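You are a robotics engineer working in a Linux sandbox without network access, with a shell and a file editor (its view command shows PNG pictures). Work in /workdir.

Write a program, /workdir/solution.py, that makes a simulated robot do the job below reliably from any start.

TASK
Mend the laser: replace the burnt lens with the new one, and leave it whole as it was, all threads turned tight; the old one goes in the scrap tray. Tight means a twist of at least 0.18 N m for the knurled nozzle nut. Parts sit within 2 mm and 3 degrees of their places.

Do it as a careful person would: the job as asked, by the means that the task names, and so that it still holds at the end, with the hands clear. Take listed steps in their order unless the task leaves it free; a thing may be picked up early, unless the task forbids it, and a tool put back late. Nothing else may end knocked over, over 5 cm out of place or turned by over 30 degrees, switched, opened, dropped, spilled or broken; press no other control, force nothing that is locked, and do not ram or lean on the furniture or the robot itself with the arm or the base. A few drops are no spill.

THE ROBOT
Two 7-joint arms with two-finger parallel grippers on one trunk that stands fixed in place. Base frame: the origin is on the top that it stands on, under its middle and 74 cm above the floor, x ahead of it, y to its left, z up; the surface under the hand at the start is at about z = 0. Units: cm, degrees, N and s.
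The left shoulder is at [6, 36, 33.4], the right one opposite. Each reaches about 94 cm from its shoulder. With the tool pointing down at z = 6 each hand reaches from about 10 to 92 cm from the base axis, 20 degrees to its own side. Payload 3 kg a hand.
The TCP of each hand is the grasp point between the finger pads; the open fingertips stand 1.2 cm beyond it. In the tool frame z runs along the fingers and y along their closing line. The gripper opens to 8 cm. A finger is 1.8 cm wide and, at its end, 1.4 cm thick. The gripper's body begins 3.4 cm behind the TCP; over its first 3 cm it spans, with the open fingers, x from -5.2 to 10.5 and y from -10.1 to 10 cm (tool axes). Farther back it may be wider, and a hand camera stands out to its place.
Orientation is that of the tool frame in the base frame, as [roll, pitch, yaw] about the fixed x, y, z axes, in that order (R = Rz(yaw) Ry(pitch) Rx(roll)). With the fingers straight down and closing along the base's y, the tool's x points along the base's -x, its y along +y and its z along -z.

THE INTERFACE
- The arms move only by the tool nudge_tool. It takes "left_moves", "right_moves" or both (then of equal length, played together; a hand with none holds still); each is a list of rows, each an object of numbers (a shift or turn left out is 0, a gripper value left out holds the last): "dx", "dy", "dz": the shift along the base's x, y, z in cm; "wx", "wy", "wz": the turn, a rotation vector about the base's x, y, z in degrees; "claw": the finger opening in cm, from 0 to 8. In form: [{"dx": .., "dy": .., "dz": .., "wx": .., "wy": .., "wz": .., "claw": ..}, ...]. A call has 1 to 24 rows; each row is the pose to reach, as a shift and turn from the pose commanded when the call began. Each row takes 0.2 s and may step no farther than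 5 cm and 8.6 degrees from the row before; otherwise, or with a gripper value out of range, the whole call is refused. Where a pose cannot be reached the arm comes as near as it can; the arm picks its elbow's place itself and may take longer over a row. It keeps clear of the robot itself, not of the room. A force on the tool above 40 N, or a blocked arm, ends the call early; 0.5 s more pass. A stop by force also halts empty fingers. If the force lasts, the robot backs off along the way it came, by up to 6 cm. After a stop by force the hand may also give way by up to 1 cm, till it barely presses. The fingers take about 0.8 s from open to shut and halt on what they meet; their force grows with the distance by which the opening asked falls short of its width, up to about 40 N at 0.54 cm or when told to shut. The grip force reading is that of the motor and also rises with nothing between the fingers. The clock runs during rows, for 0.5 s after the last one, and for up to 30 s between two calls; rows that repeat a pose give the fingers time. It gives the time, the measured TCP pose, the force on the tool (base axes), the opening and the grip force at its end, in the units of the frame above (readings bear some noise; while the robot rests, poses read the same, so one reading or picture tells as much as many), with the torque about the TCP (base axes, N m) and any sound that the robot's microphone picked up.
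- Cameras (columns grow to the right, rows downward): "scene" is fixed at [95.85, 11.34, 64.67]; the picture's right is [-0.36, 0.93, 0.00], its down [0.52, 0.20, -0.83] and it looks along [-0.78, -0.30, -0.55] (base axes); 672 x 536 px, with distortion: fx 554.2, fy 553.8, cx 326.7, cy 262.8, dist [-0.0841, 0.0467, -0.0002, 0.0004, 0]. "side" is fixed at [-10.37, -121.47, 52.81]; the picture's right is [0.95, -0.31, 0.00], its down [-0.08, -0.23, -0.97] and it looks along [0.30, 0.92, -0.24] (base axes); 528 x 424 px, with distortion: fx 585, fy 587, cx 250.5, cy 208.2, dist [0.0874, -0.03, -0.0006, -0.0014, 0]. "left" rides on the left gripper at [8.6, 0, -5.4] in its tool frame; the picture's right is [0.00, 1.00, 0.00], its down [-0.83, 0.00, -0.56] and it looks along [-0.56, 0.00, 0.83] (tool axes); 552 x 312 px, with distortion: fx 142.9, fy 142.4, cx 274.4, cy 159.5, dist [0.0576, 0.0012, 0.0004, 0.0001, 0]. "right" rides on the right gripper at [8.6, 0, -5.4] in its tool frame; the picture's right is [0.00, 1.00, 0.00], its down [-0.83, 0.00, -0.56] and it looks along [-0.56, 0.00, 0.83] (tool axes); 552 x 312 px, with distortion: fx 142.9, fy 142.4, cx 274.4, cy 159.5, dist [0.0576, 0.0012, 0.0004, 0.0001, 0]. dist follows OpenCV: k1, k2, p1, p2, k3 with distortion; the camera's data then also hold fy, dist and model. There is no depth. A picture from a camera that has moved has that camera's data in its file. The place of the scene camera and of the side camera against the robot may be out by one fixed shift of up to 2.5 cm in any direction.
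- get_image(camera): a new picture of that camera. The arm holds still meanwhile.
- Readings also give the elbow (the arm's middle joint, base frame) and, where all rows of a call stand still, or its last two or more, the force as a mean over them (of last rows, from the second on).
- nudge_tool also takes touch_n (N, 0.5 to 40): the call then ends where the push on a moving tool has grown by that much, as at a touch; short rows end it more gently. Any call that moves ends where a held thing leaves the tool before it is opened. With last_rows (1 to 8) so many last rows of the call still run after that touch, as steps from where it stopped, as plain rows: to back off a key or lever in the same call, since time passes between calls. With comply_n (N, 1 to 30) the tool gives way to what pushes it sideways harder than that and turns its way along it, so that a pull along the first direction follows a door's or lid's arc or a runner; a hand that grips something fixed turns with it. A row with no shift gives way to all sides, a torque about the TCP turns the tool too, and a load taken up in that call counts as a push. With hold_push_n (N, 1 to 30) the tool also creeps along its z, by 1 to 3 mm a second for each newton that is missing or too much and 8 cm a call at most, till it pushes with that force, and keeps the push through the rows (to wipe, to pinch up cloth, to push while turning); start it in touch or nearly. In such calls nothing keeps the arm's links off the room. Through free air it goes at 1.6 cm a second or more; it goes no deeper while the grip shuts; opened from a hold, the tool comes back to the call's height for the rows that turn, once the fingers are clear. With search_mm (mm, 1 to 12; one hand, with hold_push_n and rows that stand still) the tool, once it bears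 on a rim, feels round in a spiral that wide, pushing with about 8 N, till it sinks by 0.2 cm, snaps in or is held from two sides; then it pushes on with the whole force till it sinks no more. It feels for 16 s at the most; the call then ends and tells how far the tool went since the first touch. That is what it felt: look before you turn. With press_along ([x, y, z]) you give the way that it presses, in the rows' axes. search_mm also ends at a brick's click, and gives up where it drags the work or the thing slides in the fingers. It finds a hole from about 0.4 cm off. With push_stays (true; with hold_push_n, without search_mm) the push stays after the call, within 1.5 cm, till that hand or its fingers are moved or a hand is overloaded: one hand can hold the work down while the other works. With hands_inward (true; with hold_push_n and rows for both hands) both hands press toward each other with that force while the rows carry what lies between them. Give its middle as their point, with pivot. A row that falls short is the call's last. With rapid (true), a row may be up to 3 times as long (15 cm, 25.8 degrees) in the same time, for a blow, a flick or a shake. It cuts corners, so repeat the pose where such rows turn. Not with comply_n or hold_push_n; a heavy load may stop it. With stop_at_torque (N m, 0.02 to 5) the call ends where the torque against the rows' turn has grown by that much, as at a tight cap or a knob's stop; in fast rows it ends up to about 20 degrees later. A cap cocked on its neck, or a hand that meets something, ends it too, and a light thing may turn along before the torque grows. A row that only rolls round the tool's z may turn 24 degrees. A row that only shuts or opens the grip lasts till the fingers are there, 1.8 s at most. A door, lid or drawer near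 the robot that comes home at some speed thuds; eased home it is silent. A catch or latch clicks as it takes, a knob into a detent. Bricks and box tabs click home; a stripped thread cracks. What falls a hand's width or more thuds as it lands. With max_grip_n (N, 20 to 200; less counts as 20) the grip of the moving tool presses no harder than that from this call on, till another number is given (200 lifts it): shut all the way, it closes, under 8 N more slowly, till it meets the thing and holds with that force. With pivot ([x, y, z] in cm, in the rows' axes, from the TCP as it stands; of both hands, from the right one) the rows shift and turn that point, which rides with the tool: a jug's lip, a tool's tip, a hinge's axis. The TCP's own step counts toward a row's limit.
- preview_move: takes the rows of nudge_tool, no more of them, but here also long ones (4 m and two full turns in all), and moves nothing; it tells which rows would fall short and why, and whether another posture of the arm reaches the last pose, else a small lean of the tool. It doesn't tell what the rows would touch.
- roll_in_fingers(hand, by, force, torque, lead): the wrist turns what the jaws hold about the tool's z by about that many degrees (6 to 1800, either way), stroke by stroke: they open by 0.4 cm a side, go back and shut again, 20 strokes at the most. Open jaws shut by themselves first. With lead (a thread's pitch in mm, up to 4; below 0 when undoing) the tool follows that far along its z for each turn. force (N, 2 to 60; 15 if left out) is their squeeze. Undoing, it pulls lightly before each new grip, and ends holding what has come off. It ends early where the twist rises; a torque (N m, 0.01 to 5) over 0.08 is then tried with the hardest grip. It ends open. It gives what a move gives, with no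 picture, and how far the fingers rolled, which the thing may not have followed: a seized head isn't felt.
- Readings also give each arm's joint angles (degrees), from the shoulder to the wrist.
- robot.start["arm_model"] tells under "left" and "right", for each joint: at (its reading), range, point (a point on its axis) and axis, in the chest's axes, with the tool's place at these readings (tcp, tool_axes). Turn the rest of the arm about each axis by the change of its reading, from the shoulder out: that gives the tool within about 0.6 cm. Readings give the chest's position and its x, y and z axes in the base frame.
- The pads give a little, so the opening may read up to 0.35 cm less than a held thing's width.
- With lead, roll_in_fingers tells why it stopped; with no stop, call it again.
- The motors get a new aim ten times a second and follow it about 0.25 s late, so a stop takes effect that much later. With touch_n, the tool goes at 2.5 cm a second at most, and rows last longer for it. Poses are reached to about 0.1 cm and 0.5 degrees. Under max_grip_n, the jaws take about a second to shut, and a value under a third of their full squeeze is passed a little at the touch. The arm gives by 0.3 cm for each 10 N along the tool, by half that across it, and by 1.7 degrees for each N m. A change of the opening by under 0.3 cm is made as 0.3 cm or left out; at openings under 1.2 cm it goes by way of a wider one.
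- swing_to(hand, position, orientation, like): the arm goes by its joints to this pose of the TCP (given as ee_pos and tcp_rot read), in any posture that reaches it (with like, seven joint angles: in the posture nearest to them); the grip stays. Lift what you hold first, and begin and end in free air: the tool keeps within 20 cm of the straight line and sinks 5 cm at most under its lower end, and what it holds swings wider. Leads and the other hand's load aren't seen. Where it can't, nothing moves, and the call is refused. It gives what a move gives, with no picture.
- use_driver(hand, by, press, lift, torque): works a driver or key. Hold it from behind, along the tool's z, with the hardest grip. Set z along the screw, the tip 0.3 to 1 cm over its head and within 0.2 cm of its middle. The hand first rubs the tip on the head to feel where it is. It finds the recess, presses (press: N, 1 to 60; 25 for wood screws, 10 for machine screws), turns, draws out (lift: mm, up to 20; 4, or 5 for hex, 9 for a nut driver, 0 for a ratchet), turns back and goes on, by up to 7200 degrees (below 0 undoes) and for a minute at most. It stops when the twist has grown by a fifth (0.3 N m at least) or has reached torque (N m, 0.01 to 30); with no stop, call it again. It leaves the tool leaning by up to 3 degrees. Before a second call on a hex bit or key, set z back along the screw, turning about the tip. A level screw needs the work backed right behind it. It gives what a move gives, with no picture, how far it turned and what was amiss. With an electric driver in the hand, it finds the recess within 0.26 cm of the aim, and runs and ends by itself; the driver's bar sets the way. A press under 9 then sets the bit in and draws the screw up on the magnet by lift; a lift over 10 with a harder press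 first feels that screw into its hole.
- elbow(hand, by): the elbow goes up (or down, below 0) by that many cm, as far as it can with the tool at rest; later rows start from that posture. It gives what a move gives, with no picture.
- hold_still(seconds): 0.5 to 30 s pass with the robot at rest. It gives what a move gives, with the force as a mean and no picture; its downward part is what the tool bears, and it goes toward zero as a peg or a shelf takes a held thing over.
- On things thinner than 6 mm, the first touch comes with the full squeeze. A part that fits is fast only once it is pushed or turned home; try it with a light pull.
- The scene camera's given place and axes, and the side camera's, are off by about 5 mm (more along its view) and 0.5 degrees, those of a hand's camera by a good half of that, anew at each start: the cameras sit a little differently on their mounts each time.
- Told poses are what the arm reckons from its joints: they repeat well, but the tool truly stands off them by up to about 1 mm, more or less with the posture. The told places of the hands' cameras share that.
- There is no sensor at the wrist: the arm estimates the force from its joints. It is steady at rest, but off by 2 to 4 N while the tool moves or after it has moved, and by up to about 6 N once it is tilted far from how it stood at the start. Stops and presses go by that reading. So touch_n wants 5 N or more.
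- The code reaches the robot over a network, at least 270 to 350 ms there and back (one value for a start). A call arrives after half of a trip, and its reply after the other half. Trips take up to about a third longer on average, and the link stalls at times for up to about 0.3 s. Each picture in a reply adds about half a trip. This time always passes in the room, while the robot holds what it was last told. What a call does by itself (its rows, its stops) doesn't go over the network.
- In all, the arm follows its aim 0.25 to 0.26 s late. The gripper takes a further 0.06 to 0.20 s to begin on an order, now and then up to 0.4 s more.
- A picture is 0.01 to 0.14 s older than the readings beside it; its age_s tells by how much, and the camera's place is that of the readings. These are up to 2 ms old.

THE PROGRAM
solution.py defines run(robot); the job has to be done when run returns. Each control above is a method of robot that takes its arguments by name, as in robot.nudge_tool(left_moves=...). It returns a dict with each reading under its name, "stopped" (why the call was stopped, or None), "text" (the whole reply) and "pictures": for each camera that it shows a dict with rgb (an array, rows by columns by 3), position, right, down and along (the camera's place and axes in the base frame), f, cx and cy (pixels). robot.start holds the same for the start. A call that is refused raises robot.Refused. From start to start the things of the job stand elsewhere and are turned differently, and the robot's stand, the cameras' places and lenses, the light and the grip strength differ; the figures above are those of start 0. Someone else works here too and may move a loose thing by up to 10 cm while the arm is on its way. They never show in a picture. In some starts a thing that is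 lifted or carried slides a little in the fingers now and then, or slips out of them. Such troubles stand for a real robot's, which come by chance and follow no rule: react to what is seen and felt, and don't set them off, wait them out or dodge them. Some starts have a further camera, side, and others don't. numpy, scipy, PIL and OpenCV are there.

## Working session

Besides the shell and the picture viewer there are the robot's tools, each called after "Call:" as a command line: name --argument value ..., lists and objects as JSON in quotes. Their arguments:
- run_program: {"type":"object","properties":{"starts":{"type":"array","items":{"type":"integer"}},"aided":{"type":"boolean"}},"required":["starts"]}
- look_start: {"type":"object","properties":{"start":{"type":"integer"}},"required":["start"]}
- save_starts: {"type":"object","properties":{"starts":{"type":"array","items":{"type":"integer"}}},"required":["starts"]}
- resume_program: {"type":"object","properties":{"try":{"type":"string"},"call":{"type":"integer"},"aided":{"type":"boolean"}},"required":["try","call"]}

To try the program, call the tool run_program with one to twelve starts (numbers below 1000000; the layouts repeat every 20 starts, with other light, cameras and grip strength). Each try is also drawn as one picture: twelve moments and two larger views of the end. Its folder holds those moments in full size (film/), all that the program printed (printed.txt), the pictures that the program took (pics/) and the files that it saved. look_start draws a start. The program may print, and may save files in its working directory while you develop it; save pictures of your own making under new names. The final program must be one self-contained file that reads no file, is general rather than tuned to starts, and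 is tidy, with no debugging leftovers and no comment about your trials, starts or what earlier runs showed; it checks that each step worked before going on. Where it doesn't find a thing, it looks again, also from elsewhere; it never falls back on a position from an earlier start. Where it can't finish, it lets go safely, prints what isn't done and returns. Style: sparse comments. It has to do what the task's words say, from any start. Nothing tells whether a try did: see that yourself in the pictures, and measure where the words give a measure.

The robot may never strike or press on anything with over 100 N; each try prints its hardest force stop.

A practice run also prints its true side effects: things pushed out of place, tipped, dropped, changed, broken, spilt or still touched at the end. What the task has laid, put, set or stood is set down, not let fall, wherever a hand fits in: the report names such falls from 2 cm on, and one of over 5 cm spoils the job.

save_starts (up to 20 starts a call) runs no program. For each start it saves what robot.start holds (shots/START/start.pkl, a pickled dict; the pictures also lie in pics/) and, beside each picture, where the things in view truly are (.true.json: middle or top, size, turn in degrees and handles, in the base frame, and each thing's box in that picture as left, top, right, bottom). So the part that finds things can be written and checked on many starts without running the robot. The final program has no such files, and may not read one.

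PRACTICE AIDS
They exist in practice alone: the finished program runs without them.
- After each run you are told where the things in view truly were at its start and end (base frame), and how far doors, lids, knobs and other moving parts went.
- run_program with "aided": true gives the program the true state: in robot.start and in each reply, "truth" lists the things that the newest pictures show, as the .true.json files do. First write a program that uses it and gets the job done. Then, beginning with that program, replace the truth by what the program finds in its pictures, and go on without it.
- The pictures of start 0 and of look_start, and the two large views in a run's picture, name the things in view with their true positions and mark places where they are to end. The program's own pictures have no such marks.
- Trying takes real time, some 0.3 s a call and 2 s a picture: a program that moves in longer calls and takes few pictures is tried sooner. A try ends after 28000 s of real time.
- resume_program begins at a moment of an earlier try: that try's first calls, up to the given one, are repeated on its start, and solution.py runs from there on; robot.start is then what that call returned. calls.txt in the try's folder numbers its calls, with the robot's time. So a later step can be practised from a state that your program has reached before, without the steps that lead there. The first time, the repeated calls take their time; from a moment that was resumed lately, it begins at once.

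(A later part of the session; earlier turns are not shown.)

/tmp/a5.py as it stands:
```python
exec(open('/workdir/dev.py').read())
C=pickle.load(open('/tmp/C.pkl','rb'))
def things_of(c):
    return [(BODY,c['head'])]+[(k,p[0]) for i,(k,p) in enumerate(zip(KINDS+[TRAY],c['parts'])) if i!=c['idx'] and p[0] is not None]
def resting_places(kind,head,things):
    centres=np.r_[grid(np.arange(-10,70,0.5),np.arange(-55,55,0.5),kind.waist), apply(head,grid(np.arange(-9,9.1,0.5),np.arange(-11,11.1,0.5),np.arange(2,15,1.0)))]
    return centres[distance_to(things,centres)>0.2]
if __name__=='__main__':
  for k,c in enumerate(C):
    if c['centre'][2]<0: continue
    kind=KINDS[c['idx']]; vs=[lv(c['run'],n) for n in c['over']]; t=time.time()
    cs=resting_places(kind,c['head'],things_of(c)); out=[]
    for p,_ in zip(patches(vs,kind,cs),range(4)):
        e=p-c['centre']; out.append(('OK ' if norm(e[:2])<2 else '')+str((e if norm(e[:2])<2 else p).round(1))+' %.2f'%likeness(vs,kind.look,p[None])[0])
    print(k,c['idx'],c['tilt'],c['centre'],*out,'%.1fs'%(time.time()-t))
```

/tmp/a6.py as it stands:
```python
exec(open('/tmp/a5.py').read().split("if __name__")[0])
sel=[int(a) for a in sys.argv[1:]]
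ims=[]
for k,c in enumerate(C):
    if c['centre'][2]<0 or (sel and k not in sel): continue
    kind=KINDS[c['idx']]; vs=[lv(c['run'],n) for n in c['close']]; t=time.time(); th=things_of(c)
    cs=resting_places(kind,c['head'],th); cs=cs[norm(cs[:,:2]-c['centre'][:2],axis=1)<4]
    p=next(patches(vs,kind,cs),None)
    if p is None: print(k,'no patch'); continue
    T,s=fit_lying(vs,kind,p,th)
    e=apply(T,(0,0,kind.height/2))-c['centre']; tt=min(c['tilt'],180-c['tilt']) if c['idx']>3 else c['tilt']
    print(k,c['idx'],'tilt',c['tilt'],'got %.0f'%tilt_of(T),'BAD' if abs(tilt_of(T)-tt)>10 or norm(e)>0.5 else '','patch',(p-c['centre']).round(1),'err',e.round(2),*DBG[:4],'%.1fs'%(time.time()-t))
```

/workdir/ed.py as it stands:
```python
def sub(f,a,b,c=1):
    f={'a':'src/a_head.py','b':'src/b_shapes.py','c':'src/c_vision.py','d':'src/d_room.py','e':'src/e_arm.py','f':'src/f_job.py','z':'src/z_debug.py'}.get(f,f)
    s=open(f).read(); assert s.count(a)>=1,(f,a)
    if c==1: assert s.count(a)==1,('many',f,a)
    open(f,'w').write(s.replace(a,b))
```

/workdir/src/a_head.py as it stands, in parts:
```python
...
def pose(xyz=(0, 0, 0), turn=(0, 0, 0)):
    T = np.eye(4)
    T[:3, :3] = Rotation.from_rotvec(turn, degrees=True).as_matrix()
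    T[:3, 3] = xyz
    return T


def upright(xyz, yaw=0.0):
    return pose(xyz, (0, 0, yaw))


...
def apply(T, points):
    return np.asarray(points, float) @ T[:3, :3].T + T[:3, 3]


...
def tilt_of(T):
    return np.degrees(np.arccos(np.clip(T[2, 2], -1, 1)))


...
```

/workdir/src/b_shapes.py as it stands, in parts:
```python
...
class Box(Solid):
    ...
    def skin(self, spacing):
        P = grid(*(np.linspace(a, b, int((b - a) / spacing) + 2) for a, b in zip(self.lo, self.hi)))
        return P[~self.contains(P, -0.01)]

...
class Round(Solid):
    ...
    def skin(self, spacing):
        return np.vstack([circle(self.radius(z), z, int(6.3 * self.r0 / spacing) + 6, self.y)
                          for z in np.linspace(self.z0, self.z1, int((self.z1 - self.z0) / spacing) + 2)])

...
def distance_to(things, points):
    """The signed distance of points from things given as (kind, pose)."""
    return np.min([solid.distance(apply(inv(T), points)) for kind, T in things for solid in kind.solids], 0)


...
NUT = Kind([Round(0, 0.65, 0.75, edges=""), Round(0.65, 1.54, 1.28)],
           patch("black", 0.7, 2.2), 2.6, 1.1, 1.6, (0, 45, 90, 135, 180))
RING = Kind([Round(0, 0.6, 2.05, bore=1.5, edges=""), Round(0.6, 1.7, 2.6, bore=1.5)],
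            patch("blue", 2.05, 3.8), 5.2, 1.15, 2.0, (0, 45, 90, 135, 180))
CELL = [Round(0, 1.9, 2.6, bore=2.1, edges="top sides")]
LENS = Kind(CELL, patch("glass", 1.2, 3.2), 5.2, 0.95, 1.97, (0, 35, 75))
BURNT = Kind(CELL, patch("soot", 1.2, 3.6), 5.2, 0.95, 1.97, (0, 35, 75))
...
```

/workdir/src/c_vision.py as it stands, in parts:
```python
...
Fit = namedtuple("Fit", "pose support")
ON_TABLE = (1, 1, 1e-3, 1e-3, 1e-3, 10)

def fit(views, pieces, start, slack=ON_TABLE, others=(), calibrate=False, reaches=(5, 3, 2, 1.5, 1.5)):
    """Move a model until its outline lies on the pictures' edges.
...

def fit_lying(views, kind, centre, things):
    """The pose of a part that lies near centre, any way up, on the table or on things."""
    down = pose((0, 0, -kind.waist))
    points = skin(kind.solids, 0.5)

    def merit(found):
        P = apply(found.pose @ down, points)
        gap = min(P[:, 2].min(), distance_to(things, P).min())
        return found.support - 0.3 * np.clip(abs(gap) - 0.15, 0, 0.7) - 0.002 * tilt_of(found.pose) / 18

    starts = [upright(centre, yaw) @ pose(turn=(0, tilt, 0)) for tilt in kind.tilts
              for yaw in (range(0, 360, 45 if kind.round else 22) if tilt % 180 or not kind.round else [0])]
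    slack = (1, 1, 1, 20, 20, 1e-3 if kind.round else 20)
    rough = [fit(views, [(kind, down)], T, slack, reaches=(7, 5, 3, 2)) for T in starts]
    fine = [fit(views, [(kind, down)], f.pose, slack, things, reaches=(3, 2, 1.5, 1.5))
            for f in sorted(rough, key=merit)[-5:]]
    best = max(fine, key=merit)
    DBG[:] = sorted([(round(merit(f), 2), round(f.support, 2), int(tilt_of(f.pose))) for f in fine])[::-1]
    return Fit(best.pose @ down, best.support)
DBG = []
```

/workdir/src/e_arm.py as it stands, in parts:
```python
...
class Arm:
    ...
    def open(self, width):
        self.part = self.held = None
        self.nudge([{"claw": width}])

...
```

```bash
cd /workdir; cat > /tmp/p4.py <<'E'
exec(open('/workdir/ed.py').read())
s=open('src/c_vision.py').read()
s=s[:s.index('def fit_lying')]+'''def fit_lying(views, kind, centre, things):
    """The pose of a part that lies near centre, any way up, on the table or on things."""
    points = skin(kind.solids, 0.5)

    def attempt(place, start, slack, **options):
        frame, support = fit(views, [(kind, place)], start, slack, **options)
        P = apply(frame @ place, points)
        gap = min(P[:, 2].min(), distance_to(things, P).min())
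        merit = support - 0.6 * np.clip(abs(gap) - 0.2, 0, 0.5) + 0.08 * (slack is ON_TABLE)
        return merit, support, place, frame, slack

    rough = []
    for tilt in kind.tilts:
        place = pose(turn=(0, tilt, 0)) @ pose((0, 0, -kind.waist))
        lying = np.r_[centre[:2], -apply(place, points)[:, 2].min()]
        symmetric = kind.round and tilt % 180 == 0
        starts = [(centre + (0, 0, dz), LOOSE) for dz in ((-1, 0, 1) if symmetric else (0,))]
        starts += [(lying, ON_TABLE)] * bool(centre[2] < 5)
        for yaw in [0] if symmetric else np.arange(0, 360, 45 if kind.round else 22.5):
            rough += [attempt(place, upright(at, yaw), slack, reaches=(7, 5, 3, 2)) for at, slack in starts]
    fine = [attempt(*a[2:], others=things, reaches=(3, 2, 1.5, 1.5))
            for a in sorted(rough, key=lambda a: a[0])[-6:]]
    _, support, place, frame, _ = max(fine, key=lambda a: a[0])
    DBG[:] = sorted({(round(float(f[0]), 2), round(float(f[1]), 2), int(tilt_of(f[3] @ f[2])), f[4] is ON_TABLE) for f in fine})[::-1]
    return Fit(frame @ place, support)
DBG = []


'''
s=s.replace('''ON_TABLE = (1, 1, 1e-3, 1e-3, 1e-3, 10)''','''ON_TABLE, LOOSE = (1, 1, 1e-3, 1e-3, 1e-3, 10), (1, 1, 1, 20, 20, 20)''')
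open('src/c_vision.py','w').write(s)
sub('b','(0, 45, 90, 135, 180))\nRING','(0, 44, 90, 180))\nRING')
sub('b','(0, 45, 90, 135, 180))\nCELL','(0, 45, 90, 180))\nCELL')
sub('b','(0, 35, 75)','(0, 30, 90)',2)
sub('/tmp/a5.py','''    return centres[distance_to(things,centres)>0.2]''','''    d=distance_to(things,centres)
    return centres[(d>0.2)&((d<kind.waist+1.8)|(centres[:,2]==kind.waist))]''')
E
python3 /tmp/p4.py; python3 /tmp/a6.py
```

```text
0 1 tilt 180 got 180  patch [-0.1 -0.   0.3] err [-0.13  0.01 -0.03] (0.79, 0.71, 179, True) (0.59, 0.51, 43, True) (0.58, 0.5, 0, True) (0.57, 0.49, 90, True) 1.1s
1 2 tilt 11 got 11  patch [ 0.1 -0.2 -0.9] err [-0.11  0.01 -0.07] (0.93, 0.93, 10, False) (0.92, 0.92, 10, False) (0.56, 0.48, 0, True) (0.55, 0.47, 0, True) 2.9s
2 3 tilt 0 got 0  patch [-0.  -0.   0.3] err [-0.11 -0.03 -0.05] (0.9, 0.82, 0, True) (0.88, 0.89, 1, False) (0.88, 0.89, 0, False) (0.88, 0.88, 0, False) 1.7s
3 4 tilt 0 got 0  patch [-0.1  0.1 -0.1] err [-0.1   0.16 -0.05] (0.78, 0.74, 0, True) (0.6, 0.7, 5, False) (0.51, 0.43, 30, True) (0.5, 0.42, 30, True) 1.1s
4 5 tilt 171 got 12  patch [ 0.2 -0.5  0.6] err [-0.18 -0.04 -0.15] (0.56, 0.67, 11, False) (0.46, 0.38, 30, True) (0.44, 0.42, 29, True) (0.42, 0.34, 90, True) 1.1s
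5 0 tilt 180 got 178  patch [0.1 0.2 0.3] err [0.1  0.07 0.05] (0.77, 0.77, 177, False) (0.76, 0.76, 177, False) (0.76, 0.68, 179, True) (0.62, 0.87, 2, False) 0.9s
6 1 tilt 0 got 2  patch [ 0.  -0.1  0.4] err [ 0.12  0.05 -0.03] (0.87, 0.87, 1, False) (0.86, 0.86, 1, False) (0.85, 0.85, 1, False) 0.6s
7 2 tilt 0 got 0  patch [ 0.5  0.1 -0.4] err [-0.08 -0.06  0.01] (0.74, 0.66, 0, True) (0.73, 0.65, 0, True) (0.67, 0.67, 0, False) (0.48, 0.4, 0, True) 2.5s
8 3 tilt 38 got 39  patch [-0.   0.   0.2] err [-0.07 -0.09 -0.01] (0.81, 0.81, 39, False) (0.43, 0.43, 81, False) (0.39, 0.52, 43, False) (0.37, 0.48, 40, False) 1.2s
9 4 tilt 0 got 4  patch [ 0.  -0.1  0.9] err [-0.16  0.06 -0.19] (0.62, 0.78, 4, False) (0.55, 0.75, 0, False) (0.47, 0.53, 33, False) (0.36, 0.53, 33, False) 0.7s
10 5 tilt 0 got 0  patch [0.2 0.2 0.5] err [-0.14 -0.04 -0.07] (0.91, 0.91, 0, False) (0.55, 0.61, 11, False) (0.51, 0.51, 10, False) (0.3, 0.45, 31, False) 0.7s
12 1 tilt 90 got 90  patch [-0.2 -0.1 -0.2] err [-0.16 -0.08 -0.02] (0.86, 0.78, 89, True) (0.79, 0.79, 90, False) (0.62, 0.62, 21, False) (0.59, 0.51, 44, True) 0.9s
13 3 tilt 0 got 0  patch [-0.2  0.   0.3] err [-0.08 -0.17 -0.05] (0.97, 0.89, 0, True) (0.88, 0.88, 0, False) (0.44, 0.36, 45, True) (0.4, 0.32, 44, True) 1.8s
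14 4 tilt 90 got 90 BAD patch [-1.   3.3 -4.1] err [-1.01  3.49 -6.  ] (0.27, 0.46, 89, True) (0.26, 0.48, 90, True) (0.24, 0.42, 90, True) (0.22, 0.44, 89, True) 1.3s
15 5 tilt 28 got 29  patch [ 0.7 -1.3 -1. ] err [-0.05 -0.07 -0.08] (0.73, 0.79, 29, False) (0.7, 0.8, 29, False) (0.38, 0.3, 89, True) (0.37, 0.37, 0, True) 1.2s
16 0 tilt 0 got 2  patch [-0.2  0.2  0.4] err [-0.13 -0.04  0.01] (0.91, 0.91, 2, False) (0.91, 0.91, 1, False) (0.9, 0.9, 2, False) (0.89, 0.89, 2, False) 0.6s
17 1 tilt 0 got 0  patch [-0.1  0.2  0.3] err [-0.11 -0.03 -0.03] (0.96, 0.88, 0, True) (0.88, 0.91, 7, False) (0.87, 0.9, 7, False) 1.0s
18 2 tilt 112 got 112  patch [0.3 0.1 0.9] err [-0.07 -0.04  0.01] (0.89, 0.81, 111, True) (0.88, 0.8, 111, True) (0.81, 0.81, 111, False) (0.55, 0.55, 114, False) 3.0s
19 3 tilt 0 got 0  patch [-0.1 -0.1  0.3] err [-0.13 -0.06 -0.05] (0.99, 0.91, 0, True) (0.94, 0.94, 0, False) (0.43, 0.35, 179, True) 1.7s
20 4 tilt 180 got 0  patch [-0.2  0.1 -0. ] err [-0.14 -0.03 -0.05] (0.92, 0.84, 0, True) (0.83, 0.75, 30, True) (0.76, 0.68, 30, True) (0.7, 1.0, 23, False) 1.1s
21 0 tilt 44 got 44  patch [-0.2  0.8  0. ] err [ 0.09 -0.14 -0.03] (0.57, 0.79, 43, True) (0.56, 0.78, 44, True) (0.52, 0.82, 44, False) (0.52, 0.82, 43, False) 1.0s
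22 1 tilt 44 got 44  patch [ 0.2 -0.1  0. ] err [ 0.03 -0.13 -0.03] (0.96, 0.88, 43, True) (0.89, 0.89, 42, False) (0.71, 0.63, 43, True) (0.7, 0.7, 18, False) 0.9s
23 3 tilt 0 got 1  patch [0.1 0.1 1.2] err [ 0.09 -0.13 -0.09] (0.85, 0.9, 1, False) (0.84, 0.89, 1, False) (0.29, 0.4, 177, False) (0.25, 0.44, 177, False) 1.2s
24 5 tilt 0 got 1  patch [0.2 0.1 1.1] err [ 0.07 -0.08 -0.09] (0.85, 0.96, 0, False) (0.84, 0.96, 0, False) (0.33, 0.53, 14, False) (0.26, 0.5, 27, False) 0.7s
25 0 tilt 90 got 90  patch [-0.1  0.4 -0.2] err [ 0.03  0.1  -0.02] (0.79, 0.71, 89, True) (0.72, 0.72, 87, False) (0.7, 0.62, 43, True) (0.67, 0.59, 43, True) 1.0s
26 1 tilt 180 got 180  patch [0.4 0.2 0.3] err [ 0.14  0.11 -0.03] (0.64, 0.56, 179, True) (0.6, 0.52, 43, True) (0.59, 0.51, 43, True) (0.57, 0.49, 43, True) 1.0s
27 2 tilt 140 got 112 BAD patch [ 0.6 -1.2 -0.1] err [ 0.7  -1.07 -0.99] (0.35, 0.27, 112, True) (0.31, 0.23, 111, True) (0.3, 0.22, 111, True) (0.29, 0.21, 111, True) 2.8s
28 3 tilt 180 got 180  patch [0.2 0.  0.2] err [ 0.15  0.14 -0.05] (0.67, 0.59, 179, True) (0.58, 0.6, 175, False) (0.58, 0.59, 175, False) (0.46, 0.38, 0, True) 1.7s
29 4 tilt 0 got 0  patch [ 0.1  0.2 -0. ] err [ 0.1   0.27 -0.05] (0.8, 0.72, 0, True) (0.69, 0.69, 1, False) (0.55, 0.47, 30, True) (0.53, 0.45, 29, True) 1.1s
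30 5 tilt 14 got 14  patch [0.1 0.5 0.1] err [ 0.09  0.08 -0.08] (0.75, 0.79, 13, False) (0.74, 0.8, 13, False) (0.74, 0.79, 13, False) (0.73, 0.78, 13, False) 0.6s
31 0 tilt 180 got 180  patch [-0.1  0.1  0.3] err [-0.14  0.04 -0.03] (0.8, 0.72, 179, True) (0.56, 0.64, 160, False) (0.55, 0.64, 160, False) (0.53, 0.83, 11, False) 0.9s
32 1 tilt 0 got 3  patch [-0.2  0.   0.4] err [-0.18  0.05 -0.02] (0.86, 0.86, 3, False) (0.85, 0.85, 3, False) 0.6s
33 3 tilt 0 got 0  patch [-0.1  0.1  0.3] err [-0.07  0.02 -0.05] (0.9, 0.82, 0, True) (0.85, 0.85, 0, False) (0.84, 0.84, 0, False) (0.38, 0.3, 44, True) 1.6s
34 4 tilt 169 got 7  patch [ 0.1 -0.1  0.6] err [-0.2   0.06 -0.12] (0.61, 0.7, 7, False) (0.59, 0.59, 6, False) (0.51, 0.51, 15, False) (0.49, 0.49, 0, True) 1.1s
35 5 tilt 144 got 30  patch [ 0.  -0.5  0.4] err [-0.1   0.08 -0.18] (0.67, 0.6, 29, True) (0.65, 0.65, 35, False) (0.62, 0.62, 32, False) (0.6, 0.6, 37, False) 1.1s
36 0 tilt 180 got 177  patch [ 0.1 -0.1  0.3] err [ 0.08 -0.02  0.08] (0.81, 0.81, 177, False) (0.77, 0.69, 179, True) (0.63, 0.88, 4, False) 1.0s
37 3 tilt 180 got 180  patch [0.  0.  0.2] err [ 0.05  0.06 -0.05] (0.92, 0.84, 179, True) (0.86, 0.86, 179, False) (0.51, 0.43, 0, True) (0.48, 0.75, 1, False) 2.0s
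38 4 tilt 168 got 9  patch [ 0.3 -0.   0.1] err [ 0.06 -0.02 -0.13] (0.75, 0.75, 9, False) (0.59, 0.67, 17, False) (0.56, 0.56, 0, True) (0.55, 0.47, 29, True) 1.3s
39 5 tilt 158 got 24  patch [0.2 0.2 0.2] err [ 0.03 -0.02 -0.03] (0.8, 0.8, 24, False) (0.77, 0.77, 24, False) (0.75, 0.75, 24, False) (0.5, 0.5, 9, False) 1.2s
40 0 tilt 180 got 180  patch [-0.1  0.1  0.3] err [ 0.08 -0.01 -0.03] (0.8, 0.72, 179, True) (0.76, 0.76, 178, False) (0.58, 0.86, 5, False) (0.57, 0.85, 4, False) 1.1s
```

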